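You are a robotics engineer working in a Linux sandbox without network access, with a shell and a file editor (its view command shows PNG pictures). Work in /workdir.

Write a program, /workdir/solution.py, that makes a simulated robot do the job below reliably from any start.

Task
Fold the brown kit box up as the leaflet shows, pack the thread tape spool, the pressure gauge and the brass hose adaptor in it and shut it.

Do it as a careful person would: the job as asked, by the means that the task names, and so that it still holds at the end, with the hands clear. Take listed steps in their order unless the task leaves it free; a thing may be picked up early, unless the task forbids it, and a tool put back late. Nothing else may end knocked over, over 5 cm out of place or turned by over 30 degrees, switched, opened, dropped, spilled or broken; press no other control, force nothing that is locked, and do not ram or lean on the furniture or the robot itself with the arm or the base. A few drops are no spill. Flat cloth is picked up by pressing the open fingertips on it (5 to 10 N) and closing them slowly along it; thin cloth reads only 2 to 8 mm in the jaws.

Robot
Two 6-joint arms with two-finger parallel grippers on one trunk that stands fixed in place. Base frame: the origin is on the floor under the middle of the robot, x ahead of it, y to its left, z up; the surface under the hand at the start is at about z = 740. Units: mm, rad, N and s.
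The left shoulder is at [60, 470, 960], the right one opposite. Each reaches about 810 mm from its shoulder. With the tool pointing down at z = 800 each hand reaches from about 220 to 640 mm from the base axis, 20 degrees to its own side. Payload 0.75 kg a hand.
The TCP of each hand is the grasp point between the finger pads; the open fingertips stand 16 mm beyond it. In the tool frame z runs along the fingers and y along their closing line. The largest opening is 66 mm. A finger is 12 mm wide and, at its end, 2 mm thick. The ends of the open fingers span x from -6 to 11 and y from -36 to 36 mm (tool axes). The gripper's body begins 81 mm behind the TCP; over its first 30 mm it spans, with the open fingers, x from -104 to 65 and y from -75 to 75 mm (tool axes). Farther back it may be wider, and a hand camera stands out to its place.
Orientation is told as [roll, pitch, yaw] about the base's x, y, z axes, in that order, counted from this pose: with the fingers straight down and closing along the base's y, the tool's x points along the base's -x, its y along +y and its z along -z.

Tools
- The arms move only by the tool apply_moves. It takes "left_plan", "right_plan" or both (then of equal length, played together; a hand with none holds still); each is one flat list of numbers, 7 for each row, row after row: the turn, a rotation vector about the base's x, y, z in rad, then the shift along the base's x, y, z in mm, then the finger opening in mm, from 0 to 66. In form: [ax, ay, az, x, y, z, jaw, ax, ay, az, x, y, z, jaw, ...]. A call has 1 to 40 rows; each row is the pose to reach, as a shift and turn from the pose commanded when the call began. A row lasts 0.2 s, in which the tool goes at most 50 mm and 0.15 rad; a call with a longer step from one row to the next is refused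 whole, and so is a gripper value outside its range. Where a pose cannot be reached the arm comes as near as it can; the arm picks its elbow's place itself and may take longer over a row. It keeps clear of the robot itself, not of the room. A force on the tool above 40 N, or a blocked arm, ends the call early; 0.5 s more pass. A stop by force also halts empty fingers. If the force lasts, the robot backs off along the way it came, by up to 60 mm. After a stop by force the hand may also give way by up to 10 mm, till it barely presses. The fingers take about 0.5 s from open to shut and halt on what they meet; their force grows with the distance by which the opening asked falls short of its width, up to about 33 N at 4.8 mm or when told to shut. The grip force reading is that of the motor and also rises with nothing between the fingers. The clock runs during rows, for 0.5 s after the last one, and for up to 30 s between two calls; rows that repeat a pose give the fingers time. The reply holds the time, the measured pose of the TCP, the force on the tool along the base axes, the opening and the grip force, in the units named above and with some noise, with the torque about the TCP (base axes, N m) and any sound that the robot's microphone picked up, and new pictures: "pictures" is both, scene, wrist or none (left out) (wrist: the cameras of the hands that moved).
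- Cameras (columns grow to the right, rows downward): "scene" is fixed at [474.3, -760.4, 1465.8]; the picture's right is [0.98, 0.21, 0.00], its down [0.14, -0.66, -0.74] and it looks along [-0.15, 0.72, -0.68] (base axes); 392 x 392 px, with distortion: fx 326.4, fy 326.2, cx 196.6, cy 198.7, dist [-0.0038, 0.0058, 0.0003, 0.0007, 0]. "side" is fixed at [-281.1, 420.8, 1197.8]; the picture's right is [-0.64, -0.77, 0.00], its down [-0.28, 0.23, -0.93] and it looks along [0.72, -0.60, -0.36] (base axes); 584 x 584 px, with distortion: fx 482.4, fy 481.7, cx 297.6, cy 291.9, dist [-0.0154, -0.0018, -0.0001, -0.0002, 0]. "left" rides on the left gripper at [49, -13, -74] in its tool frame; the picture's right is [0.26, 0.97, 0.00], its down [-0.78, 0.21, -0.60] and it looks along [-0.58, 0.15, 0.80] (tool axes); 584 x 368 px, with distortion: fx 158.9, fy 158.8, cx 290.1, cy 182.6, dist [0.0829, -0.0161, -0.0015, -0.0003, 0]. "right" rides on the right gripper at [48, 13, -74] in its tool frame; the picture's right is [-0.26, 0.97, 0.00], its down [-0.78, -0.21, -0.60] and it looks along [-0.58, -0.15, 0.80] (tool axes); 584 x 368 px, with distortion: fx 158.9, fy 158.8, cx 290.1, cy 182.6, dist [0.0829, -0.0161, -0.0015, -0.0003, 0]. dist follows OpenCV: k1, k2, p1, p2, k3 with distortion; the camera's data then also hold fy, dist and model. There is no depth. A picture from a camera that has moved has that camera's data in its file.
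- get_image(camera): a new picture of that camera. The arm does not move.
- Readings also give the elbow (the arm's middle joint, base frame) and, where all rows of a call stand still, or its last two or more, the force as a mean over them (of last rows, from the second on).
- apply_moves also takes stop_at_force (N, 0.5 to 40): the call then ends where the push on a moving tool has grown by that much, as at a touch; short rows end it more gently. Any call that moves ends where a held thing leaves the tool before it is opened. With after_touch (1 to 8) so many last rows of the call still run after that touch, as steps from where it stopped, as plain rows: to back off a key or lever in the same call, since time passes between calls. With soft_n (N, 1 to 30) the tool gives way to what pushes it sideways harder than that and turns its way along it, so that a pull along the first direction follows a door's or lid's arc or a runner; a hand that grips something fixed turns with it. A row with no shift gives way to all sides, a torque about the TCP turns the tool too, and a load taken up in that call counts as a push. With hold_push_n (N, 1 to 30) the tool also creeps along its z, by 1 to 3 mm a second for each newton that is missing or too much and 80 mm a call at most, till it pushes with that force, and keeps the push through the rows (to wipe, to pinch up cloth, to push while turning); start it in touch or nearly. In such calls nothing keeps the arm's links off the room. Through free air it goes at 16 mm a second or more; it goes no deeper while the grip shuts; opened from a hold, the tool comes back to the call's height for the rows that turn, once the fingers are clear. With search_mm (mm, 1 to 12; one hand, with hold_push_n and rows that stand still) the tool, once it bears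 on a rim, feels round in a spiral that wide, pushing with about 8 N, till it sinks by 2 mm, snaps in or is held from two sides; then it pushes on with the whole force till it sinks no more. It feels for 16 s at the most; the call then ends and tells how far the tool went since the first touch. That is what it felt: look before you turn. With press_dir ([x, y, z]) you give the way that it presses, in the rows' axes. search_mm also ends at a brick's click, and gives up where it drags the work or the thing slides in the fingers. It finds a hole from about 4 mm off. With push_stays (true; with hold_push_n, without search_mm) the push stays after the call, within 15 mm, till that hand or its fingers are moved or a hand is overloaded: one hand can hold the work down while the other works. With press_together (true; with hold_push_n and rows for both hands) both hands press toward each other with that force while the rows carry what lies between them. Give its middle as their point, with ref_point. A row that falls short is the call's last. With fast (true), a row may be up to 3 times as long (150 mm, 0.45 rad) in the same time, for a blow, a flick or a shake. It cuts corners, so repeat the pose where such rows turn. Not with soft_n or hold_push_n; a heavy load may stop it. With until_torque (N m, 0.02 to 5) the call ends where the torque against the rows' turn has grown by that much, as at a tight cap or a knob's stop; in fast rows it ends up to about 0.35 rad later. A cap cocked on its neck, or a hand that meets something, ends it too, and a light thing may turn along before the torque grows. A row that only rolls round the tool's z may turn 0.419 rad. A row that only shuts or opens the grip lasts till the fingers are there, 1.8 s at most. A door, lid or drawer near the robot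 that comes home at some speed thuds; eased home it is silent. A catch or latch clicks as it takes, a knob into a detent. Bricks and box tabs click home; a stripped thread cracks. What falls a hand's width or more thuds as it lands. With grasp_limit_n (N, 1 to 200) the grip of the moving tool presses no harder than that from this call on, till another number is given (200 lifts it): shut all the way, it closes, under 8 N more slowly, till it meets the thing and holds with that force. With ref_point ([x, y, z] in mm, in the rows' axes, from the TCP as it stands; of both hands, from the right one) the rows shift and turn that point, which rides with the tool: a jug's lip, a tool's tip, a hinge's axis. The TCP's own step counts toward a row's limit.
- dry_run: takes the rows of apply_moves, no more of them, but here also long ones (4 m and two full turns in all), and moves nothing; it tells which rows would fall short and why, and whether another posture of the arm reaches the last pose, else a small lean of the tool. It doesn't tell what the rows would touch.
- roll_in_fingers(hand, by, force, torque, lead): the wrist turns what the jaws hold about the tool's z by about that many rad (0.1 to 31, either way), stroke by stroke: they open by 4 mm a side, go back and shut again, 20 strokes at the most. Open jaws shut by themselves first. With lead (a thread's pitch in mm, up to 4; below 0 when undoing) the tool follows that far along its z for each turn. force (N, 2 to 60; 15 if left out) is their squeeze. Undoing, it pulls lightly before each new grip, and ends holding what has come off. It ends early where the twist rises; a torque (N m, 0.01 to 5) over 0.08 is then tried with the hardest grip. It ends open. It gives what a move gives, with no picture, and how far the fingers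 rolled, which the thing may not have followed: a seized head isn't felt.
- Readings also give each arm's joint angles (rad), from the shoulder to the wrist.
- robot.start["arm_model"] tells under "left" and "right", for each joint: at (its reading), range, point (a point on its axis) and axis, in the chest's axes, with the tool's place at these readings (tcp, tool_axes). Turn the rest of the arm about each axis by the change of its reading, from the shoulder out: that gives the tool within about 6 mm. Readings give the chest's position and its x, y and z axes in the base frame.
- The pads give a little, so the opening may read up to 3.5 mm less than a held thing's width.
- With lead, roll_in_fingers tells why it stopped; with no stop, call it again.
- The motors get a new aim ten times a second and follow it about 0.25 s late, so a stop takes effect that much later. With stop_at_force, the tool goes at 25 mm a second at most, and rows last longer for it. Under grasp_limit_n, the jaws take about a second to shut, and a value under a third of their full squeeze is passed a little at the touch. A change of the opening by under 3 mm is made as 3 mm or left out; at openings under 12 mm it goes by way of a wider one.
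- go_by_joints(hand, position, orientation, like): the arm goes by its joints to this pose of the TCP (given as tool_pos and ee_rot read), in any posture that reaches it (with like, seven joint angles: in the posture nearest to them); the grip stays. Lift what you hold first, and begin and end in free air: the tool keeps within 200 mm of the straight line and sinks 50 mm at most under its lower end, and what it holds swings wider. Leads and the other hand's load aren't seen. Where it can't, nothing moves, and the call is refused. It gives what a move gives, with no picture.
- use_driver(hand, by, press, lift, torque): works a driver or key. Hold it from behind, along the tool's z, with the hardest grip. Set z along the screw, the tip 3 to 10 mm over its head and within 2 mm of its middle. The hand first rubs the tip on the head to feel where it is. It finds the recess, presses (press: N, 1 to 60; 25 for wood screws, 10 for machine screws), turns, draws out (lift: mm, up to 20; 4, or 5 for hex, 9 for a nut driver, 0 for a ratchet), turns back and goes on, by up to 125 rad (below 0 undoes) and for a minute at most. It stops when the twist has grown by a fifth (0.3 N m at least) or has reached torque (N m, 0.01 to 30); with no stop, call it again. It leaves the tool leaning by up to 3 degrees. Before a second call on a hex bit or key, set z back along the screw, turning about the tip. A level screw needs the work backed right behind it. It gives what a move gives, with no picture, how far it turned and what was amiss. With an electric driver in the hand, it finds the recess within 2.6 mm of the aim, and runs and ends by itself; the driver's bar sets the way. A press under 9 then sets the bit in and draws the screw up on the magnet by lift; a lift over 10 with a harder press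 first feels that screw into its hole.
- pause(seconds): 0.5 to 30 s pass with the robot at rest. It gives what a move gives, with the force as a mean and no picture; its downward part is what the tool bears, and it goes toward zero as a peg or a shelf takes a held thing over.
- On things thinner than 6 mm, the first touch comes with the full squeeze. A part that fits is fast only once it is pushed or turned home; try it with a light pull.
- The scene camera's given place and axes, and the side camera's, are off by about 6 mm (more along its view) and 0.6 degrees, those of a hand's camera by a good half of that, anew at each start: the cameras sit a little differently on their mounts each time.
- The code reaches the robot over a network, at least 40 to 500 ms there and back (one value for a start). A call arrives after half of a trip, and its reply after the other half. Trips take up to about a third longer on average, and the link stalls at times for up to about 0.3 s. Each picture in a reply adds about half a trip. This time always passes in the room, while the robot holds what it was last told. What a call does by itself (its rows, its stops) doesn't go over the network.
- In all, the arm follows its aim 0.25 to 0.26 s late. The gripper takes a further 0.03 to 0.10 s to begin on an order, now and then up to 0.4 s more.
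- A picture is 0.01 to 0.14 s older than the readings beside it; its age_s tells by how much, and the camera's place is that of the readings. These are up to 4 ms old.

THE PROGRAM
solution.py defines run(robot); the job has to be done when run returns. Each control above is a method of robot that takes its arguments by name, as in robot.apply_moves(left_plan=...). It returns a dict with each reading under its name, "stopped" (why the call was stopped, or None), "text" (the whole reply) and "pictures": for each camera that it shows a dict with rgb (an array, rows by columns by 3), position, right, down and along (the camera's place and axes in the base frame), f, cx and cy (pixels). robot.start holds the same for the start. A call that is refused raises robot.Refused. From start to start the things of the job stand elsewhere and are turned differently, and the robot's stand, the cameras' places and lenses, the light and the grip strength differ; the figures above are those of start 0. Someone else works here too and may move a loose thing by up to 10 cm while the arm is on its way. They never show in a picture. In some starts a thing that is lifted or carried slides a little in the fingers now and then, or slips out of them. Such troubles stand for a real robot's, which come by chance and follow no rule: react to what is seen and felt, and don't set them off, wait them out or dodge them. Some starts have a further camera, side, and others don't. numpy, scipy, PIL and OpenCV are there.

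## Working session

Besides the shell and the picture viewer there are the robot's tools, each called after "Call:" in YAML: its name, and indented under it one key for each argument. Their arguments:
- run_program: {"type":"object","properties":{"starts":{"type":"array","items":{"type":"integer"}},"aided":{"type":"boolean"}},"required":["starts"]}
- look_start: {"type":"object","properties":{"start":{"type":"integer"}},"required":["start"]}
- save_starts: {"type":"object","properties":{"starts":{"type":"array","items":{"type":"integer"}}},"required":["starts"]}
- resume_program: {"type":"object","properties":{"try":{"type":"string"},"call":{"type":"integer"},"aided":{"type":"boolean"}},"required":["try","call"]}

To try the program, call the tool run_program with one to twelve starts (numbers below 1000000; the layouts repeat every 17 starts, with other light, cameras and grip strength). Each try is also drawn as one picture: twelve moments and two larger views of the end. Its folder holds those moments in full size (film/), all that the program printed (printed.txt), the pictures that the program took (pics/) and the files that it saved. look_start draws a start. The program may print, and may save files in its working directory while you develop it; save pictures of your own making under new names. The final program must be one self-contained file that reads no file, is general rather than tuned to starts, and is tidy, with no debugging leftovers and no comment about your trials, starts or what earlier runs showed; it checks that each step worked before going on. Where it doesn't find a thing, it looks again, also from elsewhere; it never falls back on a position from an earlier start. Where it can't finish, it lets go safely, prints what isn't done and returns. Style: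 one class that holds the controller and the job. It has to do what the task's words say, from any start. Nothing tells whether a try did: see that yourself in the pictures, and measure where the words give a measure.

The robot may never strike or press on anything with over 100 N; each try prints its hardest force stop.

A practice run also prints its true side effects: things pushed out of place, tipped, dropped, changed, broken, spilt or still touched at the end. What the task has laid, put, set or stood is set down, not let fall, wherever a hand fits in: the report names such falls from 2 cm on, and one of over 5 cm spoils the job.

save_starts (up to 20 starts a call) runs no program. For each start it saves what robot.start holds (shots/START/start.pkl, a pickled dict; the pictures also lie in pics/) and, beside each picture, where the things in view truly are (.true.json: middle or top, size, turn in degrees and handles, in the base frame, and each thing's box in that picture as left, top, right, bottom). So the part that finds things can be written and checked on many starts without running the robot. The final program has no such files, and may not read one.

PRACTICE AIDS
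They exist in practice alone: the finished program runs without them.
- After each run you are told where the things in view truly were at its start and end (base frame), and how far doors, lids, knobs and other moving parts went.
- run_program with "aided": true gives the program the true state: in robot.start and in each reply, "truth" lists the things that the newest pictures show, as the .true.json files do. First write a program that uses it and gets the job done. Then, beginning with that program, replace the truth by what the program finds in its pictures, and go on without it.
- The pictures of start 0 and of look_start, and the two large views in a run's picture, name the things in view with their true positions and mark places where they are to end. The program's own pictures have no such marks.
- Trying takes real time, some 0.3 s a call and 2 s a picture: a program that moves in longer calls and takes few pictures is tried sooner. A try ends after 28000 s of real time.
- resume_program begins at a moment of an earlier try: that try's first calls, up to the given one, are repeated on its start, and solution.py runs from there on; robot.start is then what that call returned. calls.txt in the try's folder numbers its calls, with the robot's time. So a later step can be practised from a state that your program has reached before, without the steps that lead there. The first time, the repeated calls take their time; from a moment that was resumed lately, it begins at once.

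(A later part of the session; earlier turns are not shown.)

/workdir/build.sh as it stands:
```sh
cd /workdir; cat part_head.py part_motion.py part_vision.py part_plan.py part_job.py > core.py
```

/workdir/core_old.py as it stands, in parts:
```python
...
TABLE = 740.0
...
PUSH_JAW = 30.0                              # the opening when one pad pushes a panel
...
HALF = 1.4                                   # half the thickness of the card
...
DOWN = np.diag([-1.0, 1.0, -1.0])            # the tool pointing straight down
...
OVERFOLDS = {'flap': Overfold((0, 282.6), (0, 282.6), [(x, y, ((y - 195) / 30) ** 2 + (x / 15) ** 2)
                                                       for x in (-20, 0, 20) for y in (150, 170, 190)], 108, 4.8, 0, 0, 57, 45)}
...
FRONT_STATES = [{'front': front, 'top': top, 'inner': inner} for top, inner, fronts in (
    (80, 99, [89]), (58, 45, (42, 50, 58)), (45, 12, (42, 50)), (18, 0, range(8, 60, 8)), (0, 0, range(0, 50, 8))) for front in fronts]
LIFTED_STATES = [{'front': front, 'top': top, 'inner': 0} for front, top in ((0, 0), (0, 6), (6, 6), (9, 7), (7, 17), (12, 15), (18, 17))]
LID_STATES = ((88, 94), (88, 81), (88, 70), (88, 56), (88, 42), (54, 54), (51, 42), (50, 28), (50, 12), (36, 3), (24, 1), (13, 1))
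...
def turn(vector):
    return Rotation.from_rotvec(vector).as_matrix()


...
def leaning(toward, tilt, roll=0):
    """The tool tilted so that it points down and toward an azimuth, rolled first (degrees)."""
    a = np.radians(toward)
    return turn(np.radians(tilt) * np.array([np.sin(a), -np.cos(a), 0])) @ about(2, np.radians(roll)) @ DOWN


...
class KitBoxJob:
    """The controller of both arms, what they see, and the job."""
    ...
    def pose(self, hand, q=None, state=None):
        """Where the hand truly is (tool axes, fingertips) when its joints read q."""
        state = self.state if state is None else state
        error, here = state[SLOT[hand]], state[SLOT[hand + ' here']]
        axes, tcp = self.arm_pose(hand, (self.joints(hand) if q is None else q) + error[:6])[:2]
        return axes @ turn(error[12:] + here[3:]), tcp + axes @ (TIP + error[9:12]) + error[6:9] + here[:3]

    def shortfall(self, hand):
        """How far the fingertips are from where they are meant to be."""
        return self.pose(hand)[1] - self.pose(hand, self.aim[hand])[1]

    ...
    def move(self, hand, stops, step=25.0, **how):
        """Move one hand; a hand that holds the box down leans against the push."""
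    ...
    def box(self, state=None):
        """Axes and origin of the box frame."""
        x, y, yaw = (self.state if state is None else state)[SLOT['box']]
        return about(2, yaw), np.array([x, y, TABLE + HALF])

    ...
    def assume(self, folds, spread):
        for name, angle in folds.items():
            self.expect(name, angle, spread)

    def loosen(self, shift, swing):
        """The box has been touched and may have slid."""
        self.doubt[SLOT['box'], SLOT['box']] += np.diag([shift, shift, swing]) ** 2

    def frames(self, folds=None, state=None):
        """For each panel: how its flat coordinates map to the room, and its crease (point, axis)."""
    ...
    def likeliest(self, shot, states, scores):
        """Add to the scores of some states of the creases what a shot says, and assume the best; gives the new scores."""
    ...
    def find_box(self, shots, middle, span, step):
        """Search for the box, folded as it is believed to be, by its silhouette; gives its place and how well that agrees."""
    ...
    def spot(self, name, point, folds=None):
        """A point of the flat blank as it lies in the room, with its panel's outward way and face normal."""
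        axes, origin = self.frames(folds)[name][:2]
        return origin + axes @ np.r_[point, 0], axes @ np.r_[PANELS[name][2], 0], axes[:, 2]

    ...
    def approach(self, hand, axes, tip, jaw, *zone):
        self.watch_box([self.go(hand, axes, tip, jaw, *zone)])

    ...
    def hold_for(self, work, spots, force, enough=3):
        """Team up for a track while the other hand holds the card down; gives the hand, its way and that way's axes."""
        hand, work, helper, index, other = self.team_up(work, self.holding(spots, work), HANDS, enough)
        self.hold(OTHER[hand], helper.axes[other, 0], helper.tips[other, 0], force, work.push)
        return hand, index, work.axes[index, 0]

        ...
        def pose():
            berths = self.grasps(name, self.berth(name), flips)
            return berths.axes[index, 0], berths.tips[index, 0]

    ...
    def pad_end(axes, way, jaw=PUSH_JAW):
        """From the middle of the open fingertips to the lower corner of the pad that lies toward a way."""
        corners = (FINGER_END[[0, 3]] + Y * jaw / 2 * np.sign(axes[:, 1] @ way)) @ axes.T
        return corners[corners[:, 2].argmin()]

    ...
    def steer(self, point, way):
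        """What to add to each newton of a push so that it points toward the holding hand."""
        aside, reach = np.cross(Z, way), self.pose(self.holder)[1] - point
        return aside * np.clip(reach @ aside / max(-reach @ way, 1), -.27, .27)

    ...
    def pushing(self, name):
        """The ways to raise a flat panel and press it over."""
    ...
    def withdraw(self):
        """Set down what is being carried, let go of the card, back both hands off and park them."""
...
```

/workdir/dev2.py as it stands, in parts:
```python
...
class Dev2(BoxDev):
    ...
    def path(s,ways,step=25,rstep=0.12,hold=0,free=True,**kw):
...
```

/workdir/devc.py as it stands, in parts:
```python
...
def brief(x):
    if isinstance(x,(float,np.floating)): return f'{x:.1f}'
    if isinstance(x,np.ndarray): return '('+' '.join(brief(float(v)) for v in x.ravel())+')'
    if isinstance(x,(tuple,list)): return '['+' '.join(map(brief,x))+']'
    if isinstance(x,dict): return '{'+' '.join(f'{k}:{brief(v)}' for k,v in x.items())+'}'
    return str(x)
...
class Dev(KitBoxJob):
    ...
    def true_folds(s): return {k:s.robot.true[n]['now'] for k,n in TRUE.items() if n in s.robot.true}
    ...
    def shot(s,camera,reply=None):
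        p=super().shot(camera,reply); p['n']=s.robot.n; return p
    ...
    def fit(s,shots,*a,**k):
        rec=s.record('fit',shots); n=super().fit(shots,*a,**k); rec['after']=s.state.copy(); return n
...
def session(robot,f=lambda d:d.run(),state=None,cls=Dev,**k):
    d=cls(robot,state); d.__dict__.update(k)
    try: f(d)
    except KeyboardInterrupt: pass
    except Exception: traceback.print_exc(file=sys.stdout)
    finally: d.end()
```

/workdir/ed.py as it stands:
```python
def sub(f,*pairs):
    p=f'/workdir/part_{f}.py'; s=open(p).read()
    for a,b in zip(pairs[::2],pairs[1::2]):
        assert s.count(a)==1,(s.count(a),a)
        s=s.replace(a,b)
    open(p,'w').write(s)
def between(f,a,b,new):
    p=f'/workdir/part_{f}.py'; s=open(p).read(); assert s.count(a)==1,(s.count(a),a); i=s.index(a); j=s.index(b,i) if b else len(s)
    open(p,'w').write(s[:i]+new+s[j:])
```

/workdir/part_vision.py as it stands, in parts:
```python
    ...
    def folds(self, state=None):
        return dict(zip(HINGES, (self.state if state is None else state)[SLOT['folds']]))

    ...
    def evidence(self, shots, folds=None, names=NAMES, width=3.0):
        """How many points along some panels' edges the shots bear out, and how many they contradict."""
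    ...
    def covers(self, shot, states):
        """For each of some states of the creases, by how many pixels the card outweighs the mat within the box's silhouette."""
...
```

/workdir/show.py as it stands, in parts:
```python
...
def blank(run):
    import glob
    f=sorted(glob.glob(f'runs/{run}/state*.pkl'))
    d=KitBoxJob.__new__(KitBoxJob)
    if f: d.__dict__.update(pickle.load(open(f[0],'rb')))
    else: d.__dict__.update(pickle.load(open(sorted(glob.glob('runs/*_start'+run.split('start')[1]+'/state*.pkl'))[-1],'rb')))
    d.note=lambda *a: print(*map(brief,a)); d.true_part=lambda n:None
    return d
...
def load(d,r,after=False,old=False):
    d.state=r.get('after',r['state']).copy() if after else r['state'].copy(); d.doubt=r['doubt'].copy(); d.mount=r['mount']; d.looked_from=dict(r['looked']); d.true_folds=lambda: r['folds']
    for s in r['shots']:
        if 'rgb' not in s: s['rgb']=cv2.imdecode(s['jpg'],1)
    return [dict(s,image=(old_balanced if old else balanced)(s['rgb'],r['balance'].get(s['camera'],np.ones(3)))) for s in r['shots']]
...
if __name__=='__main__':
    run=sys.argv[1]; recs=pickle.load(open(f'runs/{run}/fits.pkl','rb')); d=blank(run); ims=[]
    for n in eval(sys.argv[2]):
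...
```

View /workdir/v/a.png

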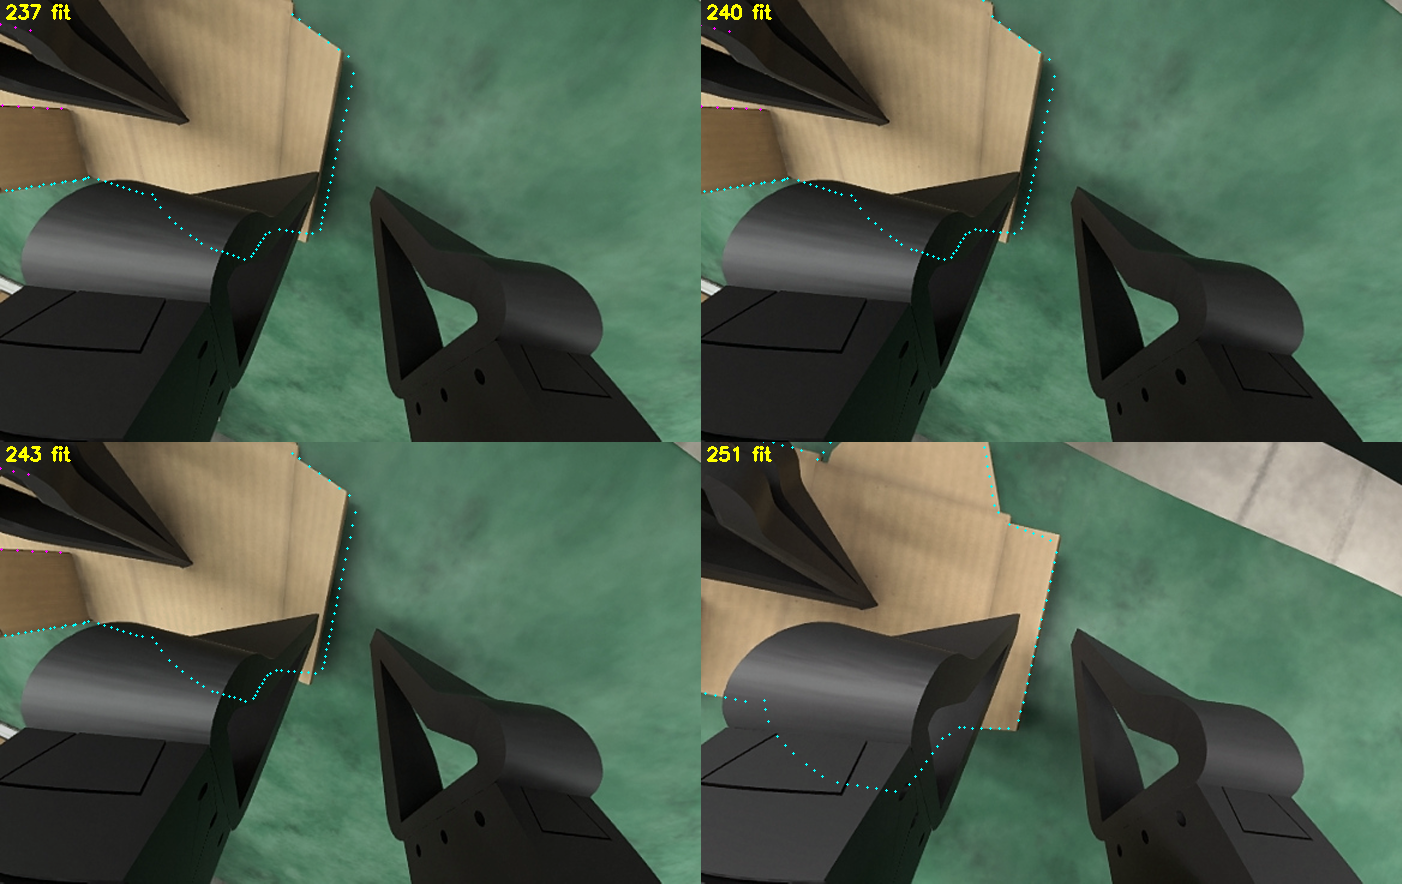

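```bash
cd /workdir; cat > t38.py <<'E'
from show import *
run=sys.argv[1]; recs=pickle.load(open(f'runs/{run}/fits.pkl','rb')); d=blank(run); name=sys.argv[3]
for n in eval(sys.argv[2]):
    rs=[r for r in recs if r['n']==n and r['kind']=='fit']
    for r in rs:
        sh=load(d,r,True); st=[{name:a} for a in range(0,56,4)]
        c=d.covers(sh[0],st); print(n,'%.1f'%d.folds()[name],r['folds'].get(name),brief(r['after'][SLOT['box']]-r['state'][SLOT['box']]),c-c.max(),[int(np.subtract(*d.evidence(sh,s,(name,)))) for s in st])
E
python3 t38.py 068_start53 "[237,240,251]" flap;  python3 t38.py 068_start54 "[170]" side+; python3 t38.py 068_start54 "[464]" wing-; python3 - <<'E'
import sys; sys.argv=['','068']
from t37 import *
for nm in ('wing','side'):
  for r in rows:
    if r['name'].startswith(nm): print(r['run'][-2:],r['name'],r['k'],r['hand'],'z',r['tip'][2],'F',r['F'],'jaw',r['jaw'],'miss',r['lifted'] and r['lifted'][3:6],r['true'])
E
```

```text
237 3.3 27.4 (5.2 -7.3 0.0) [    0   -36  -140  -355  -594  -903 -1224 -1606 -2014 -2480 -3034 -3577 -4236 -4868] [13, 8, -2, -11, -17, -18, -17, -18, -20, -20, -25, -27, -31, -32]
237 6.3 27.4 (5.0 -6.9 0.0) [  -14     0   -82  -241  -503  -804 -1121 -1481 -1906 -2366 -2905 -3435 -4070 -4723] [12, 14, 5, -6, -14, -16, -15, -16, -18, -18, -24, -25, -29, -32]
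237 4.7 27.4 (-0.7 0.4 0.0) [-1380 -1254 -1110  -927  -681  -384   -61     0  -386  -819 -1259 -1738 -2306 -2892] [-21, -21, -22, -21, -20, -7, 22, 19, -6, -7, -7, -8, -8, -11]
240 3.0 27.2 (5.6 -5.7 0.0) [    0   -46  -129  -338  -585  -842 -1179 -1519 -1932 -2407 -2913 -3507 -4078 -4727] [12, 8, -1, -11, -15, -16, -16, -16, -18, -20, -21, -24, -29, -31]
240 5.7 27.2 (5.3 -5.2 0.0) [    0    -7   -98  -257  -494  -787 -1100 -1440 -1865 -2309 -2825 -3381 -3962 -4622] [14, 12, 2, -8, -13, -16, -15, -16, -17, -18, -20, -22, -27, -32]
240 0.8 27.2 (-0.5 2.1 0.0) [-1326 -1227 -1064  -887  -625  -350   -29     0  -381  -798 -1225 -1702 -2205 -2808] [-20, -20, -21, -21, -18, -7, 21, 19, -5, -6, -6, -6, -8, -10]
251 20.2 27.7 (0.7 -3.0 0.0) [ -480  -374  -248  -104    -3     0  -176  -449  -802 -1241 -1775 -2385 -2989 -3634] [-30, -17, -5, 10, 28, 23, 3, -10, -20, -45, -64, -70, -72, -71]
251 18.3 27.7 (0.1 -0.2 -0.0) [ -421  -323  -188   -51     0   -50  -275  -544  -885 -1360 -1886 -2504 -3128 -3740] [-2, 0, 7, 16, 15, 4, -12, -13, -15, -21, -28, -29, -29, -22]
45 wing+ 0 l z 0.2 F [13.0, 6.8, -0.7] jaw 31.7 miss [-31.5, -11.2, -5.4] 0.1
45 wing+ 1 l z 0.2 F [14.7, 8.0, 0.6] jaw 32.0 miss [-30.5, -11.5, -6.0] 0.1
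45 wing+ 2 l z 0.2 F [17.6, 7.3, 0.6] jaw 32.5 miss [-30.8, -11.5, -6.0] 0.1
45 wing+ 0 l z 1.2 F [11.1, 8.3, -0.7] jaw 31.7 miss [-32.8, -15.2, -5.3] 7.7
45 wing+ 1 l z 1.5 F [13.5, 9.2, 0.5] jaw 32.0 miss [-23.3, -11.1, -8.5] 36.8
45 wing- 0 r z 0.0 F [-19.1, -1.6, 2.5] jaw 31.2 miss [-8.3, -1.2, -11.2] 5.8
45 wing- 1 r z 1.5 F [-20.6, -1.5, 2.1] jaw 31.7 miss [-2.8, 0.3, -4.5] 15.1
46 wing+ 0 l z -0.3 F [8.1, 7.9, 1.0] jaw 31.8 miss [-33.7, -22.2, -10.5] 6.6
46 wing+ 1 l z 3.0 F [7.2, 11.1, 2.0] jaw 31.8 miss [-2.6, -5.8, -1.1] 20.9
46 wing- 0 r z 0.6 F [-17.4, -1.7, 1.7] jaw 32.2 miss [6.3, 0.9, 5.2] 0.1
46 wing- 1 r z 0.4 F [-12.9, -1.4, 1.7] jaw 32.5 miss [-5.4, -0.6, -6.2] 10.8
46 wing- 2 r z 1.6 F [-18.3, -1.8, 2.8] jaw 31.8 miss [6.2, 1.3, 3.8] 19.5
47 wing+ 0 l z 1.2 F [16.3, -1.0, -1.9] jaw 31.9 miss [2.7, 1.4, -1.4] 14.5
47 wing- 0 r z 1.9 F [-18.5, -1.5, 2.9] jaw 31.1 miss [-5.6, -3.1, -7.2] 10.3
47 wing- 0 r z -0.8 F [-15.7, 14.4, 5.5] jaw 31.9 miss [9.7, -2.2, 3.3] 29.3
48 wing+ 0 l z 0.9 F [5.8, 8.7, 0.8] jaw 32.0 miss [0.9, -1.4, -1.1] 14.4
48 wing- 0 r z 8.7 F [0.3, -0.2, 0.5] jaw 30.0 miss None 0.1
48 wing- 1 r z 10.1 F [-7.3, 0.5, 0.8] jaw 30.0 miss None 0.1
48 wing- 2 r z 4.3 F [-20.3, -1.7, 2.1] jaw 32.8 miss [7.2, -5.4, 4.9] 0.8
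48 wing- 0 r z 0.5 F [-13.1, -1.6, 3.9] jaw 32.8 miss [8.4, 2.9, 2.2] 8.5
48 wing- 1 r z 0.9 F [-19.2, 0.4, 3.4] jaw 32.8 miss [2.1, 1.7, -2.4] 21.3
49 wing+ 0 l z 0.2 F [11.2, 7.4, 2.8] jaw 32.2 miss [-31.3, -17.2, -7.8] 0.2
49 wing+ 1 l z 0.0 F [11.7, 10.6, 1.5] jaw 32.9 miss [1.5, 0.2, 0.6] 15.7
49 wing- 0 l z 1.4 F [-17.9, 14.9, 6.6] jaw 33.1 miss [39.2, 13.3, 0.5] 0.8
49 wing- 1 l z 1.8 F [-18.4, 13.6, 7.3] jaw 33.6 miss [-3.8, -0.1, -5.1] 14.1
50 wing+ 0 l z 0.2 F [7.3, 8.8, 1.5] jaw 32.0 miss [-30.2, -19.7, -9.3] 0.5
50 wing+ 1 l z 0.3 F [8.8, 9.6, 1.1] jaw 32.3 miss [-5.6, -5.3, 0.5] 28.8
50 wing- 0 r z 2.0 F [-18.2, -2.8, 2.1] jaw 31.7 miss [9.3, -8.4, 2.3] 0.1
50 wing- 1 r z 2.7 F [-17.4, -3.0, 2.5] jaw 32.3 miss [6.7, -9.7, -0.1] 4.6
50 wing- 2 r z 3.3 F [-25.1, -1.7, 5.1] jaw 32.6 miss [-6.1, -2.7, -7.6] 13.8
51 wing- 0 r z 1.4 F [-16.1, 1.4, 1.8] jaw 31.6 miss [37.0, -17.9, -9.2] 6.0
51 wing- 1 r z 2.6 F [-6.0, 11.2, 1.6] jaw 32.2 miss [14.1, -6.9, -5.3] 29.5
51 wing+ 0 l z 8.5 F [5.5, -0.7, 1.0] jaw 29.9 miss None 1.1
51 wing+ 1 l z 3.4 F [19.2, -2.1, 2.2] jaw 32.5 miss [-11.5, -8.8, 5.2] 0.1
51 wing+ 2 l z 2.6 F [22.9, -2.2, 3.1] jaw 32.8 miss [-9.2, -5.9, 2.9] 3.7
51 wing+ 0 l z 1.4 F [16.1, -1.1, 2.8] jaw 31.9 miss [-0.8, -0.1, 1.1] 20.3
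52 wing+ 0 l z -1.0 F [17.5, 0.8, -0.6] jaw 31.7 miss [1.8, 1.6, 0.7] 16.6
52 wing- 0 r z 3.0 F [-15.5, -0.5, 3.2] jaw 31.3 miss [-7.8, -2.3, -11.2] 9.2
52 wing- 1 r z 5.0 F [-22.3, -4.1, 5.6] jaw 31.7 miss [1.8, -4.1, -2.4] 20.7
53 wing+ 0 l z -0.8 F [11.8, 4.9, -1.4] jaw 31.6 miss [-33.2, -16.4, -6.4] 0.1
53 wing+ 1 l z -0.6 F [15.9, 6.0, 0.4] jaw 31.9 miss [-33.0, -16.0, -6.9] 0.1
53 wing+ 2 l z -0.0 F [13.6, 11.0, -1.0] jaw 32.5 miss [-33.6, -15.5, -6.6] 0.1
53 wing+ 0 l z -0.1 F [10.3, 6.9, -0.2] jaw 31.6 miss [-33.2, -18.2, -6.5] 0.1
53 wing+ 1 l z 0.3 F [7.6, 12.4, 0.0] jaw 31.9 miss [-32.8, -17.9, -6.3] 0.7
53 wing+ 0 l z 0.5 F [15.6, 1.1, 4.1] jaw 31.3 miss [-32.7, -16.4, -11.6] 6.2
53 wing+ 1 l z 0.9 F [13.3, 4.5, 1.4] jaw 31.6 miss [-8.2, -3.3, -3.4] 27.8
53 wing- 0 r z -0.0 F [-16.3, 9.6, 3.8] jaw 32.2 miss [17.0, 1.4, 3.1] 0.0
53 wing- 1 r z 0.1 F [-17.0, 11.7, 5.2] jaw 32.2 miss [16.9, 2.9, 2.9] 0.2
53 wing- 2 r z 0.2 F [-22.9, 14.2, 6.3] jaw 32.5 miss [18.5, 0.4, 4.2] 0.0
53 wing- 0 r z 1.9 F [-15.6, 9.7, 2.7] jaw 31.9 miss [18.6, 1.4, 2.8] 0.6
53 wing- 1 r z 1.6 F [-19.9, 12.4, 3.3] jaw 32.2 miss [19.7, 3.3, 3.9] 0.0
53 wing- 2 r z 2.4 F [-18.8, 10.1, 1.5] jaw 32.5 miss [19.6, 4.9, 3.6] 0.0
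53 wing- 0 r z 1.9 F [-13.0, 12.2, 4.7] jaw 31.9 miss [50.9, 6.3, -4.7] 0.2
53 wing- 1 r z 2.0 F [-13.7, 16.2, 5.2] jaw 31.9 miss [49.7, 4.5, -6.4] 0.1
53 wing- 2 r z 1.9 F [-12.8, 8.7, 0.5] jaw 31.9 miss [48.4, 4.6, -4.6] 0.1
53 wing- 0 r z 2.9 F [-13.5, 11.7, 7.3] jaw 31.9 miss [45.1, 7.5, -7.5] 2.1
53 wing- 1 r z 3.0 F [-14.5, 16.6, 8.9] jaw 31.9 miss [-4.8, 2.0, -6.4] 12.3
54 wing- 0 r z -1.9 F [-18.4, -4.2, 1.6] jaw 31.5 miss [-7.1, -2.6, -9.3] 8.3
54 wing- 1 r z 0.9 F [-22.7, -4.9, 3.8] jaw 31.5 miss [3.1, -3.7, -0.2] 21.6
54 wing- 2 r z -0.6 F [-25.2, -6.4, 3.7] jaw 32.3 miss [5.6, -4.2, 2.9] 29.2
54 wing+ 0 l z 5.0 F [10.7, 15.6, 2.1] jaw 31.9 miss [-51.2, -6.1, -6.2] 3.9
54 wing+ 1 l z 3.7 F [10.5, 12.8, 1.6] jaw 31.7 miss [-23.2, -6.3, 0.5] 36.8
55 wing+ 0 l z 1.7 F [11.4, 4.8, -1.5] jaw 32.8 miss [2.3, 1.4, 0.1] 15.1
55 wing- 0 r z 1.0 F [-17.9, 8.2, 4.6] jaw 32.5 miss [20.8, 13.7, 1.7] 6.0
55 wing- 1 r z 0.8 F [-20.2, 8.4, 3.5] jaw 33.0 miss [4.3, 3.4, 0.0] 23.1
45 side+ 0 l z 0.4 F [17.1, 3.0, 4.6] jaw 32.0 miss [4.3, 1.3, -2.2] 13.8
45 side- 0 r z 0.4 F [-19.6, 3.2, 3.5] jaw 31.5 miss [12.9, 17.1, 4.0] 3.5
45 side- 1 r z 0.5 F [-23.5, 3.6, 4.3] jaw 32.0 miss [-0.6, 3.4, -3.6] 18.1
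46 side- 0 r z 0.6 F [-12.4, -14.6, 6.2] jaw 31.8 miss [56.3, -7.9, -7.1] 2.0
46 side- 1 r z 1.0 F [-10.8, 1.2, 5.3] jaw 31.8 miss [30.6, 2.7, 5.0] 42.0
46 side+ 0 r z 5.5 F [8.2, -15.1, 2.0] jaw 31.8 miss [0.7, 1.8, 0.3] 16.2
47 side- 0 r z 0.9 F [-19.4, -3.6, 4.7] jaw 31.5 miss [-9.0, -1.1, -11.7] 8.2
47 side- 1 r z 0.9 F [-25.3, -3.6, 5.0] jaw 31.9 miss [-6.2, -0.4, -7.4] 12.1
47 side+ 0 l z 1.8 F [18.6, 7.5, 6.6] jaw 31.9 miss [1.3, -1.3, -0.8] 15.0
48 side- 0 r z -2.5 F [-23.1, -9.6, 3.7] jaw 32.8 miss [-5.5, -5.6, -8.9] 11.3
48 side- 1 r z -0.7 F [-16.6, -1.8, 3.4] jaw 33.6 miss [2.2, -4.3, -1.2] 20.9
48 side+ 0 r z 0.8 F [12.9, -4.3, 6.2] jaw 32.8 miss [-49.3, -4.3, -4.0] 5.2
48 side+ 1 r z 1.0 F [12.1, -16.4, 4.8] jaw 32.8 miss [-26.1, 2.1, 1.5] 37.6
49 side- 0 r z 0.8 F [-16.8, -0.8, 3.0] jaw 32.4 miss [-5.6, -1.3, -6.2] 12.4
49 side- 1 r z 2.5 F [-21.4, -1.7, 5.3] jaw 33.1 miss [-0.8, -1.1, -1.8] 17.6
49 side+ 0 l z 1.5 F [15.7, 1.7, 5.4] jaw 32.6 miss [6.3, -0.2, -6.8] 11.8
49 side+ 1 l z 1.4 F [21.4, 2.0, 5.4] jaw 33.6 miss [-3.7, 2.0, -3.0] 22.0
50 side+ 0 l z 3.7 F [15.0, 2.3, 4.5] jaw 31.0 miss [3.2, 0.8, -0.6] 15.3
50 side- 0 r z -2.8 F [-21.9, -14.3, 4.6] jaw 32.3 miss [34.3, -23.1, -1.1] 3.8
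50 side- 1 r z -2.8 F [-14.6, -1.5, 5.2] jaw 32.6 miss [1.3, -0.7, -2.0] 18.6
51 side+ 0 l z 1.4 F [20.2, -5.8, 12.6] jaw 33.1 miss [-16.9, -10.4, 2.2] 5.8
51 side+ 1 l z 1.6 F [19.7, -2.9, 6.8] jaw 32.8 miss [0.9, 1.5, -1.2] 19.4
51 side- 0 l z -0.6 F [-12.3, -3.0, 0.2] jaw 32.2 miss [-1.3, 0.5, -0.9] 17.2
52 side- 0 r z -1.1 F [-19.5, -6.8, 2.5] jaw 31.7 miss [-6.8, -3.4, -9.3] 10.2
52 side- 1 r z -1.2 F [-24.1, -9.0, 2.9] jaw 32.4 miss [-0.2, -3.1, -3.7] 17.3
52 side- 2 r z -1.2 F [-24.9, -7.5, 4.7] jaw 33.1 miss [-1.3, -0.9, -0.3] 19.1
52 side+ 0 r z 6.2 F [9.9, -15.3, 2.9] jaw 31.7 miss [1.1, 0.7, -3.4] 14.6
53 side+ 0 l z -0.4 F [7.4, 10.3, 2.8] jaw 31.6 miss [2.8, -0.2, -1.7] 15.6
53 side- 0 r z -1.6 F [-22.3, -8.3, 3.8] jaw 31.9 miss [18.6, -21.9, -5.6] 2.6
53 side- 1 r z -1.4 F [-19.5, -4.5, 4.2] jaw 32.2 miss [-8.2, -0.7, -11.5] 11.3
53 side- 2 r z 1.3 F [-27.4, -10.1, 3.9] jaw 32.5 miss [-0.0, -0.5, -1.1] 19.2
54 side- 0 r z 5.7 F [-14.2, -0.4, 6.1] jaw 31.5 miss [-8.5, -0.5, -6.9] 9.0
54 side- 1 r z 5.7 F [-24.3, -1.5, 4.7] jaw 31.3 miss [0.1, 2.4, -1.5] 19.8
54 side+ 0 l z 3.2 F [13.6, 10.5, 8.8] jaw 31.7 miss [-49.2, 8.3, -7.3] 5.1
54 side+ 1 l z 3.0 F [14.1, 11.6, 7.9] jaw 31.7 miss [-25.6, 4.0, -6.1] 34.8
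55 side- 0 r z 1.4 F [-25.5, -8.5, 7.4] jaw 33.3 miss [-11.1, -1.4, -17.6] 4.2
55 side- 1 r z 1.5 F [-28.6, -7.8, 7.4] jaw 34.1 miss [-7.9, -0.3, -12.7] 10.0
55 side- 2 r z 1.3 F [-27.2, -9.2, 7.5] jaw 33.8 miss [-3.7, 0.8, -5.9] 13.8
55 side+ 0 l z 2.6 F [17.4, 6.6, 6.5] jaw 33.0 miss [2.2, -0.5, -1.7] 14.8
```

```bash
cd /workdir; cat > t40.py <<'E'
import glob,re,sys
import numpy as np
for run in sys.argv[1:]:
  rows=[]
  for f in sorted(glob.glob(f'runs/{run}_start*/out.txt')):
    k=0; cur=None; idx=None
    for l in open(f):
        m=re.match(r'\[(\d+)\] (team|at edge|lifted|rest) (.*)',l)
        if not m: continue
        if m[2]=='team': k=0; idx=m[3]
        elif m[2]=='at edge':
            v=[float(x) for x in re.findall(r'-?\d+\.?\d*',m[3].split(' box')[0])]
            nm='front' if v[1]<-140 else 'flap' if abs(v[0])<50 else 'wing' if v[1]>120 else 'side'
            cur=dict(run=f.split('/')[1],n=int(m[1]),hand=m[3][0],tip=v[:3],F=v[6:9],jaw=v[9],k=k,name=nm,moved=False,idx=idx); k+=1
        elif cur:
            if re.search(r'(wing.|side.|flap|front|top):\[',m[3]) and m[2]=='lifted': cur['moved']=True
            if m[2]=='rest': rows.append(cur); cur=None
  print(run,[(nm,sum(r['moved'] for r in rows if r['name']==nm and r['k']==0),sum(1 for r in rows if r['name']==nm and r['k']==0),sum(1 for r in rows if r['name']==nm)) for nm in('side','wing','flap','front')])
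E
python3 t40.py 056 058 060 062 064 067 068; ls runs | sed 's/_.*//' | uniq -c | tail -22 | tr '\n' ' '
```

```text
056 [('side', 0, 0, 0), ('wing', 0, 0, 0), ('flap', 0, 0, 0), ('front', 1, 1, 2)]
058 [('side', 12, 12, 16), ('wing', 12, 12, 17), ('flap', 6, 6, 6), ('front', 5, 6, 9)]
060 [('side', 0, 0, 0), ('wing', 0, 0, 0), ('flap', 0, 0, 0), ('front', 0, 0, 0)]
062 [('side', 15, 20, 33), ('wing', 14, 16, 21), ('flap', 6, 7, 10), ('front', 6, 7, 9)]
064 [('side', 14, 16, 20), ('wing', 16, 16, 23), ('flap', 8, 8, 9), ('front', 8, 8, 11)]
067 [('side', 17, 21, 35), ('wing', 11, 20, 42), ('flap', 8, 8, 10), ('front', 9, 11, 19)]
068 [('side', 21, 22, 39), ('wing', 17, 31, 65), ('flap', 12, 12, 14), ('front', 7, 11, 19)]
      1 047       1 048       1 049       1 050       4 051       1 052       1 053       4 054       1 055       1 056       4 057       6 058       8 059       8 060       1 061       8 062       2 063       9 064       1 065       1 066       9 067      11 068 
```

```bash
cd /workdir; ls runs/064_start17 | head -30 | tr '\n' ' '; ls -lt *.py | head -20; for r in 058 062 064 067 068; do f=$(ls -d runs/${r}_start* | head -1); echo $f; grep -m4 -E "at edge|lifted|\] rest" $f/out.txt | cut -c1-150; done; f=runs/064_start17; grep -n -m1 "at edge" $f/out.txt; sed -n 1,3p $f/calls.txt
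```

```text
calls.txt film film.png fits.pkl out.txt pics printed.txt solution.py state14.pkl -rw-r--r-- 1 agent agent   1051 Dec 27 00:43 t40.py
-rw-r--r-- 1 agent agent    494 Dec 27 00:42 t38.py
-rw-r--r-- 1 agent agent   1254 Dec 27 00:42 t37.py
-rw-r--r-- 1 agent agent  62605 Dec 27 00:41 part_job.py
-rw-r--r-- 1 agent agent    710 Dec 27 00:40 t36.py
-rw-r--r-- 1 agent agent 134489 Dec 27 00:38 core.py
-rw-r--r-- 1 agent agent   1326 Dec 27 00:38 t31.py
-rw-r--r-- 1 agent agent   1832 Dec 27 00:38 show.py
-rw-r--r-- 1 agent agent  22712 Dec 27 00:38 part_vision.py
-rw-r--r-- 1 agent agent  15418 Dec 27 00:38 part_head.py
-rw-r--r-- 1 agent agent 133989 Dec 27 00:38 core_old.py
-rw-r--r-- 1 agent agent    339 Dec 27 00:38 t35.py
-rw-r--r-- 1 agent agent   1161 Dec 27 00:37 t34.py
-rw-r--r-- 1 agent agent    363 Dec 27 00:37 t33.py
-rw-r--r-- 1 agent agent    111 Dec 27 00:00 devsol.py
-rw-r--r-- 1 agent agent    111 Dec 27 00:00 solution.py
-rw-r--r-- 1 agent agent   3237 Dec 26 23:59 mock.py
-rw-r--r-- 1 agent agent  22874 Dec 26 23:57 part_plan.py
-rw-r--r-- 1 agent agent  11259 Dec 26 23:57 part_motion.py
-rw-r--r-- 1 agent agent    800 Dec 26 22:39 t32.py
runs/058_start0
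[34] at edge l tip (116.3 27.0 2.3) miss (-2.0 -2.2 -0.7) F (18.5 -4.1 5.7) jaw 32.0 box (433.7 66.8 159.4) (-4.3 -2.2 0.4) {}
[36] lifted l tip (106.2 27.8 32.6) miss (3.9 -1.5 -3.3) F (13.8 -2.6 0.0) jaw 31.6 box (433.7 66.8 159.4) (-5.3 -2.2 -0.6) {side+:[37.4 -0.0]}
[37] rest l tip (153.2 29.3 48.5) miss (-1.0 -0.3 0.6) F (-5.8 2.0 -3.0) jaw 29.9 box (434.9 67.8 159.8) (-4.1 -2.2 -0.2) {side+:[14.0 13.8]}
[62] at edge l tip (-116.8 29.9 1.0) miss (1.4 0.2 -0.5) F (-13.3 -3.6 2.9) jaw 31.5 box (370.6 99.0 189.1) (-5.4 -2.0 0.1) {}
runs/062_start20
[63] at edge r tip (-117.0 27.5 3.3) miss (1.7 -2.0 -0.5) F (-9.0 -2.5 2.9) jaw 31.9 box (411.8 122.0 59.0) (1.8 -0.0 0.0) {}
[65] lifted r tip (-100.9 27.1 35.3) miss (1.7 -2.4 -1.5) F (-9.5 -1.1 1.1) jaw 29.8 box (411.8 122.0 59.0) (1.8 -0.0 0.0) {side-:[9.3 -0.0]}
[66] rest r tip (-155.3 30.6 47.2) miss (-0.8 1.7 -1.6) F (10.4 0.1 -3.2) jaw 29.8 box (411.5 122.9 59.1) (1.5 0.9 0.1) {}
[69] at edge r tip (-116.9 28.5 3.6) miss (1.8 -1.0 -0.2) F (-20.7 -0.9 3.7) jaw 31.6 box (411.5 122.9 59.1) (1.5 0.9 0.1) {}
runs/064_start17
runs/067_start34
[31] at edge l tip (116.5 27.4 2.4) miss (-1.9 -1.8 -0.6) F (15.7 -3.7 6.9) jaw 32.1 box (434.3 67.0 159.7) (-3.7 -1.0 0.7) {}
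[33] lifted l tip (107.8 28.0 30.8) miss (5.5 -1.2 -5.2) F (12.2 -3.1 -1.6) jaw 31.6 box (434.3 67.0 159.7) (-3.7 -1.0 -0.3) {side+:[34.5 -0.0]}
[34] rest l tip (154.6 30.1 47.5) miss (0.9 0.2 -0.4) F (-5.5 1.4 -4.1) jaw 30.0 box (434.8 67.2 159.6) (-3.2 -0.8 -0.4) {side+:[12.5 12.6]}
[58] at edge l tip (-116.6 29.2 0.6) miss (1.7 -0.3 -1.7) F (-7.9 -8.6 0.8) jaw 31.6 box (371.9 126.7 189.0) (-7.1 -1.3 0.0) {}
runs/068_start45
[41] at edge l tip (116.5 21.6 0.4) miss (-1.6 1.5 -0.4) F (17.1 3.0 4.6) jaw 32.0 box (400.1 118.4 95.0) (6.1 2.4 0.0) {}
[42] lifted l tip (106.3 21.5 31.6) miss (4.3 1.3 -2.2) F (12.3 0.7 -0.7) jaw 31.7 box (400.1 118.4 95.0) (6.1 2.4 0.0) {side+:[37.8 -0.0]}
[43] rests side+ 13.2 13.8
[43] rest l tip (153.8 21.7 45.8) miss (0.2 1.1 0.1) F (-4.4 -5.4 -3.4) jaw 29.9 box (400.5 118.0 95.0) (6.5 2.0 0.0) {side+:[13.8 13.2]}
1 1.4 s apply_moves
2 3.2 s apply_moves
3 6.4 s apply_moves
```

```bash
cd /workdir; python3 - <<'E'
from ed import *
between('vision','''    def likeliest(self''','''    def find_box(''','''    def likeliest(self, shot, states, scores):
        """Add to the scores of some states of the creases what a shot says, and assume the best; gives the new scores.

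        Each state counts as it looks best: with the box where it is believed to be, or fitted to the shot.
        """
        covers = self.covers(shot, states)
        for _ in range(2):
            state, doubt = self.state.copy(), self.doubt.copy()
            self.fit([shot], (10, 5, 2.5))
            covers = np.maximum(covers, self.covers(shot, states))
            self.state, self.doubt = state, doubt
            self.assume(states[(scores + covers).argmax()], 4)
        return scores + covers - (scores + covers)[0]

''')
E
sh build.sh
cat > t39.py <<'E'
from show import *
import core_old, glob, re
bad=[0,0]; errs=[[],[]]
for run in sorted(x.split('/')[1] for r in sys.argv[1:] for x in glob.glob(f'runs/{r}*')):
    recs=pickle.load(open(f'runs/{run}/fits.pkl','rb')); d=blank(run); o=core_old.KitBoxJob.__new__(core_old.KitBoxJob); last=[None,None]
    for l in open(f'runs/{run}/out.txt'):
        m=re.match(r'\[(\d+)\] (rests (\S+)|state \{(\w+))',l)
        if not m: continue
        r=[r for r in recs if r['n']==int(m[1]) and r['kind']=='fit'][0]; out=[]
        name=m[3] or m[4]
        for k,x in enumerate((o,d)):
            sh=load(d,r); o.__dict__.update(d.__dict__); o.state=o.state.copy(); o.doubt=o.doubt.copy(); o.looked_from=dict(o.looked_from)
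            if m[3]:
                st=LIFTED_STATES if name=='front' else [{name:a} for a in range(0,56,4)]
                x.likeliest(sh[0],st,np.zeros(len(st))); x.fit(sh,(4,2.5,2)); out.append(x.folds()[name]); errs[k].append(out[-1]-r['folds'][name])
            else:
                st=FRONT_STATES if name=='front' else [{'back': b, 'lid': l, 'flap': 85 if l > 80 else 58} for b,l in LID_STATES]
                sc=x.likeliest(sh[0],st,np.zeros(len(st))); out.append(int(-sc[1:].max()))
        if m[3]:
            if max(abs(v-r['folds'][name]) for v in out)>5: print(run,m[1],name,r['folds'][name],brief(out))
        else:
            ok=r['folds'].get('inner',0)>90 if name=='front' else r['folds'].get('lid',0)>90
            errs.append((name,ok,*out))
print([np.abs(e).mean() for e in errs[:2]])
for name in('front','back'):
  for ok in(True,False):
    v=np.array([e[2:] for e in errs[2:] if e[:2]==(name,ok)])
    if len(v): print(name,ok,len(v),np.percentile(v,[0,5,25,50,75,95,100],axis=0).T.round())
E
python3 t39.py 068
cat > solution.py <<'E'
import sys; sys.path.insert(0,'/workdir')
from devc import *
def trial(d,hand,name,lean=7,aside=0,roll=90,push=14,down=3.5,first=1.2,grow=.2,up=3.6,top=13,dwell=0,ramp=10,inward=0,y=190):
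    edge=(OVERFOLDS[name].edge[0],y); start,way,_=d.spot(name,edge,{name:0})
    toward=np.degrees(np.arctan2(-way[1],-way[0]))
    axes=leaning(toward,lean)@DOWN@turn(way*np.radians(aside))@leaning(0,0,toward+roll); end=d.pad_end(axes,way)
    side=d.steer(start,way); outside=start+way*7-Z*HALF-end
    d.move(hand,[(axes,outside+7*Z,PUSH_JAW)],12); idle=d.reading[hand+'_opening']
    d.move(hand,[(None,outside,None,-5*Z)],4,free=False,rest=1); z0=(d.pose(hand)[1]+end)[2]-TABLE
    d.move(hand,[(None,outside-way*7),(None,None,None,push*(side-way)-down*Z)],4,free=False,rest=2+dwell*5)
    z1=(d.pose(hand)[1]+end)[2]-TABLE; jaw=d.reading[hand+'_opening']-idle; m1=d.shortfall(hand)@d.box()[0]; F=np.array(d.reading[hand+'_force'])@d.box()[0]
    stops=[]; radius=(start-d.frames()[name][2])@way
    angles=np.degrees(np.cumsum(np.minimum(first+np.arange(40)*grow,4.4))/radius)
    for angle in angles[angles<top]:
        point,out,face=d.spot(name,edge,{name:angle})
        stops.append((None,point-face*HALF-out*(min(4,angle/7)+inward*min(1,angle/5))-end,None,push*(side-out)+face*up*min(1,angle/ramp)))
    d.move(hand,stops,4.5,free=False,pictures='wrist')
    print(f'{name} {hand[0]}',f'z {z0:.1f} {z1:.1f} jaw {jaw:.1f} miss',brief(m1),'F',brief(F),f'-> {angle if angle<top else angles[angles<top][-1]:.0f} true',d.true_folds().get(name),f"z {(d.pose(hand)[1]+end)[2]-TABLE:.1f} jaw {d.reading[hand+'_opening']-idle:.1f}",'miss',brief(d.shortfall(hand)@d.box()[0]),end=' ')
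    d.move(hand,[(None,d.pose(hand,d.aim[hand])[1]+way*10+6*Z,None,np.zeros(3)),(None,outside+way*28+45*Z)],10,pictures='wrist')
    d.loosen(2,.01); d.fit([d.shot(hand,d.reading)],(5,2.5,2)); print('rest',d.true_folds().get(name))
def f(d):
    d.note=lambda *a:None
    for name in ('wing+','wing-'):
        hand,index,axes=d.hold_for(d.pushing(name),OVERFOLDS[name].spots,22)
        lean,aside,roll=[(l,a,r) for l in (7,13) for a in range(-36,37,9) for r in (90,270)][index]; print(name,hand,lean,aside,roll,d.aim[hand].round(2))
        start,way,_=d.spot(name,OVERFOLDS[name].edge,{name:0})
        d.approach(hand,axes,start+way*14+Z*30-d.pad_end(axes,way),PUSH_JAW)
        for k in ({},dict(down=8),dict(down=0),dict(lean=0),dict(lean=-7),dict(lean=20),dict(first=3,grow=.5),dict(first=.5,grow=.1),dict(dwell=2),dict(push=9),dict(up=0),dict(up=7,ramp=3),dict(inward=6),dict(aside=0),dict(aside=18),dict(aside=-18),{}):
            print(k,end=' ')
            try: trial(d,hand,name,**{**dict(lean=lean,aside=aside,roll=roll),**k})
            except RuntimeError as e:
                print('ERR',e); break
        d.withdraw()
def run(robot): session(robot,f,probing=False,state='/workdir/runs/068_start53/state260.pkl')
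E
python3 -c "import solution"
```

```text
068_start48 165 side+ 37.6 [32.0 32.0]
068_start52 26 side- 17.3 [11.1 11.1]
068_start53 237 flap 27.4 [0.8 28.4]
068_start53 240 flap 27.2 [0.8 25.1]
068_start53 243 flap 27.8 [0.0 0.0]
068_start54 171 side+ 34.8 [20.0 20.0]
[np.float64(2.0374273899373176), np.float64(1.7151017038252896)]
front True 24 [[ 533.  550.  968. 1508. 1764. 2117. 2366.]
 [ 533.  544.  966. 1347. 1740. 2025. 2316.]]
front False 60 [[-2687. -2561. -2195. -1451. -1291.  -980.  -574.]
 [-2670. -2547. -2161. -1452. -1279.  -975.  -386.]]
back True 22 [[-157.    1.  200.  400.  531.  864. 1042.]
 [-157.    1.  190.  338.  520.  790. 1043.]]
```

Call:
resume_program:
  try: "068_start53"
  call: 260
  aided: true

```text
start 53: the program ran to its end; ended at 1226 s after 196 calls; force stops 0; side effects: none; picture: runs/069_start53/film.png
truly, at the start (base frame, mm): brown kit box middle [425.0, 62.0, 741.0], turned 22.0 degrees; thread tape spool middle [266.0, -309.0, 749.0], turned 54.0 degrees; brown kit box inside top [425.0, 64.0, 743.0], turned 22.0 degrees; pressure gauge middle [513.0, -219.0, 750.0], turned -68.0 degrees; brass hose adaptor middle [422.0, -228.0, 751.0], turned -55.0 degrees; brown kit box left side middle [326.0, 21.0, 741.0], turned to -0.0 degrees (shut 90.0, open 0.0); brown kit box left back ear middle [291.0, 106.0, 741.0], turned to 0.0 degrees (shut 90.0, open 0.0); brown kit box left front ear middle [362.0, -64.0, 741.0], turned to -0.0 degrees (shut 90.0, open 0.0); brown kit box back wall middle [390.0, 148.0, 741.0], turned to -0.0 degrees (shut 90.0, open 0.0); brown kit box left lid wing middle [267.0, 194.0, 741.0], turned to 0.0 degrees (shut 90.0, open 0.0); brown kit box front wall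 middle [460.0, -23.0, 741.0], turned to -0.0 degrees (shut 90.0, open 0.0); brown kit box lid middle [357.0, 228.0, 741.0], turned to -0.0 degrees (shut 90.0, open 0.0); brown kit box wall top middle [471.0, -50.0, 741.0], turned to -0.0 degrees (shut 90.0, open 0.0); brown kit box inner wall middle [482.0, -76.0, 741.0], turned to -0.0 degrees (shut 90.0, open 0.0); brown kit box right side middle [524.0, 103.0, 741.0], turned to -0.0 degrees (shut 90.0, open 0.0); brown kit box right back ear middle [489.0, 188.0, 741.0], turned to 0.0 degrees (shut 90.0, open 0.0)
truly, at the end (base frame, mm): brown kit box middle [509.0, -45.0, 742.0], turned 38.0 degrees; thread tape spool middle [266.0, -309.0, 749.0], turned 54.0 degrees; brown kit box inside top [508.0, -44.0, 743.0], turned 38.0 degrees; pressure gauge middle [513.0, -219.0, 750.0], turned -68.0 degrees; brass hose adaptor middle [422.0, -228.0, 751.0], turned -55.0 degrees; brown kit box lid flap middle [353.0, 152.0, 760.0], turned to 59.3 degrees (shut 90.0, open 0.0); brown kit box right lid wing middle [471.0, 157.0, 742.0], turned to 2.4 degrees (shut 90.0, open 0.0); brown kit box lid middle [398.0, 95.0, 741.0], turned to 0.0 degrees (shut 90.0, open 0.0); brown kit box left side middle [445.0, -96.0, 767.0], turned to 89.7 degrees (shut 90.0, open 0.0); brown kit box left front ear middle [508.0, -127.0, 767.0], turned to 89.6 degrees (shut 90.0, open 0.0); brown kit box left lid wing middle [321.0, 38.0, 743.0], turned to 4.7 degrees (shut 90.0, open 0.0); brown kit box wall top middle [549.0, -95.0, 793.0], turned to 81.6 degrees (shut 90.0, open 0.0); brown kit box left back ear middle [427.0, -27.0, 767.0], turned to 84.9 degrees (shut 90.0, open 0.0); brown kit box front wall middle [551.0,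 -98.0, 767.0], turned to 89.5 degrees (shut 90.0, open 0.0); brown kit box inner wall middle [546.0, -92.0, 768.0], turned to 97.5 degrees (shut 90.0, open 0.0); brown kit box back wall middle [452.0, 27.0, 742.0], turned to -0.0 degrees (shut 90.0, open 0.0)
truly, parts that move: brown kit box left side turns from 90 (shut) to 0 (open) degrees: -0 at the start, -0 to 154.1 on the way, 89.7 at the end; brown kit box left back ear turns from 90 (shut) to 0 (open) degrees: 0 at the start, -56.7 to 147.4 on the way, 84.9 at the end; brown kit box left front ear turns from 90 (shut) to 0 (open) degrees: -0 at the start, -56.8 to 148.7 on the way, 89.6 at the end; brown kit box back wall turns from 90 (shut) to 0 (open) degrees: -0 at the start, -4.1 to 2.4 on the way, -0 at the end; brown kit box left lid wing turns from 90 (shut) to 0 (open) degrees: 0 at the start, 0 to 16.7 on the way, 4.7 at the end; brown kit box front wall turns from 90 (shut) to 0 (open) degrees: -0 at the start, -4.7 to 90.5 on the way, 89.5 at the end; brown kit box lid turns from 90 (shut) to 0 (open) degrees: -0 at the start, -0.1 to 3.2 on the way, 0 at the end; brown kit box wall top turns from 90 (shut) to 0 (open) degrees: -0 at the start, -1.1 to 97.6 on the way, 81.6 at the end
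```

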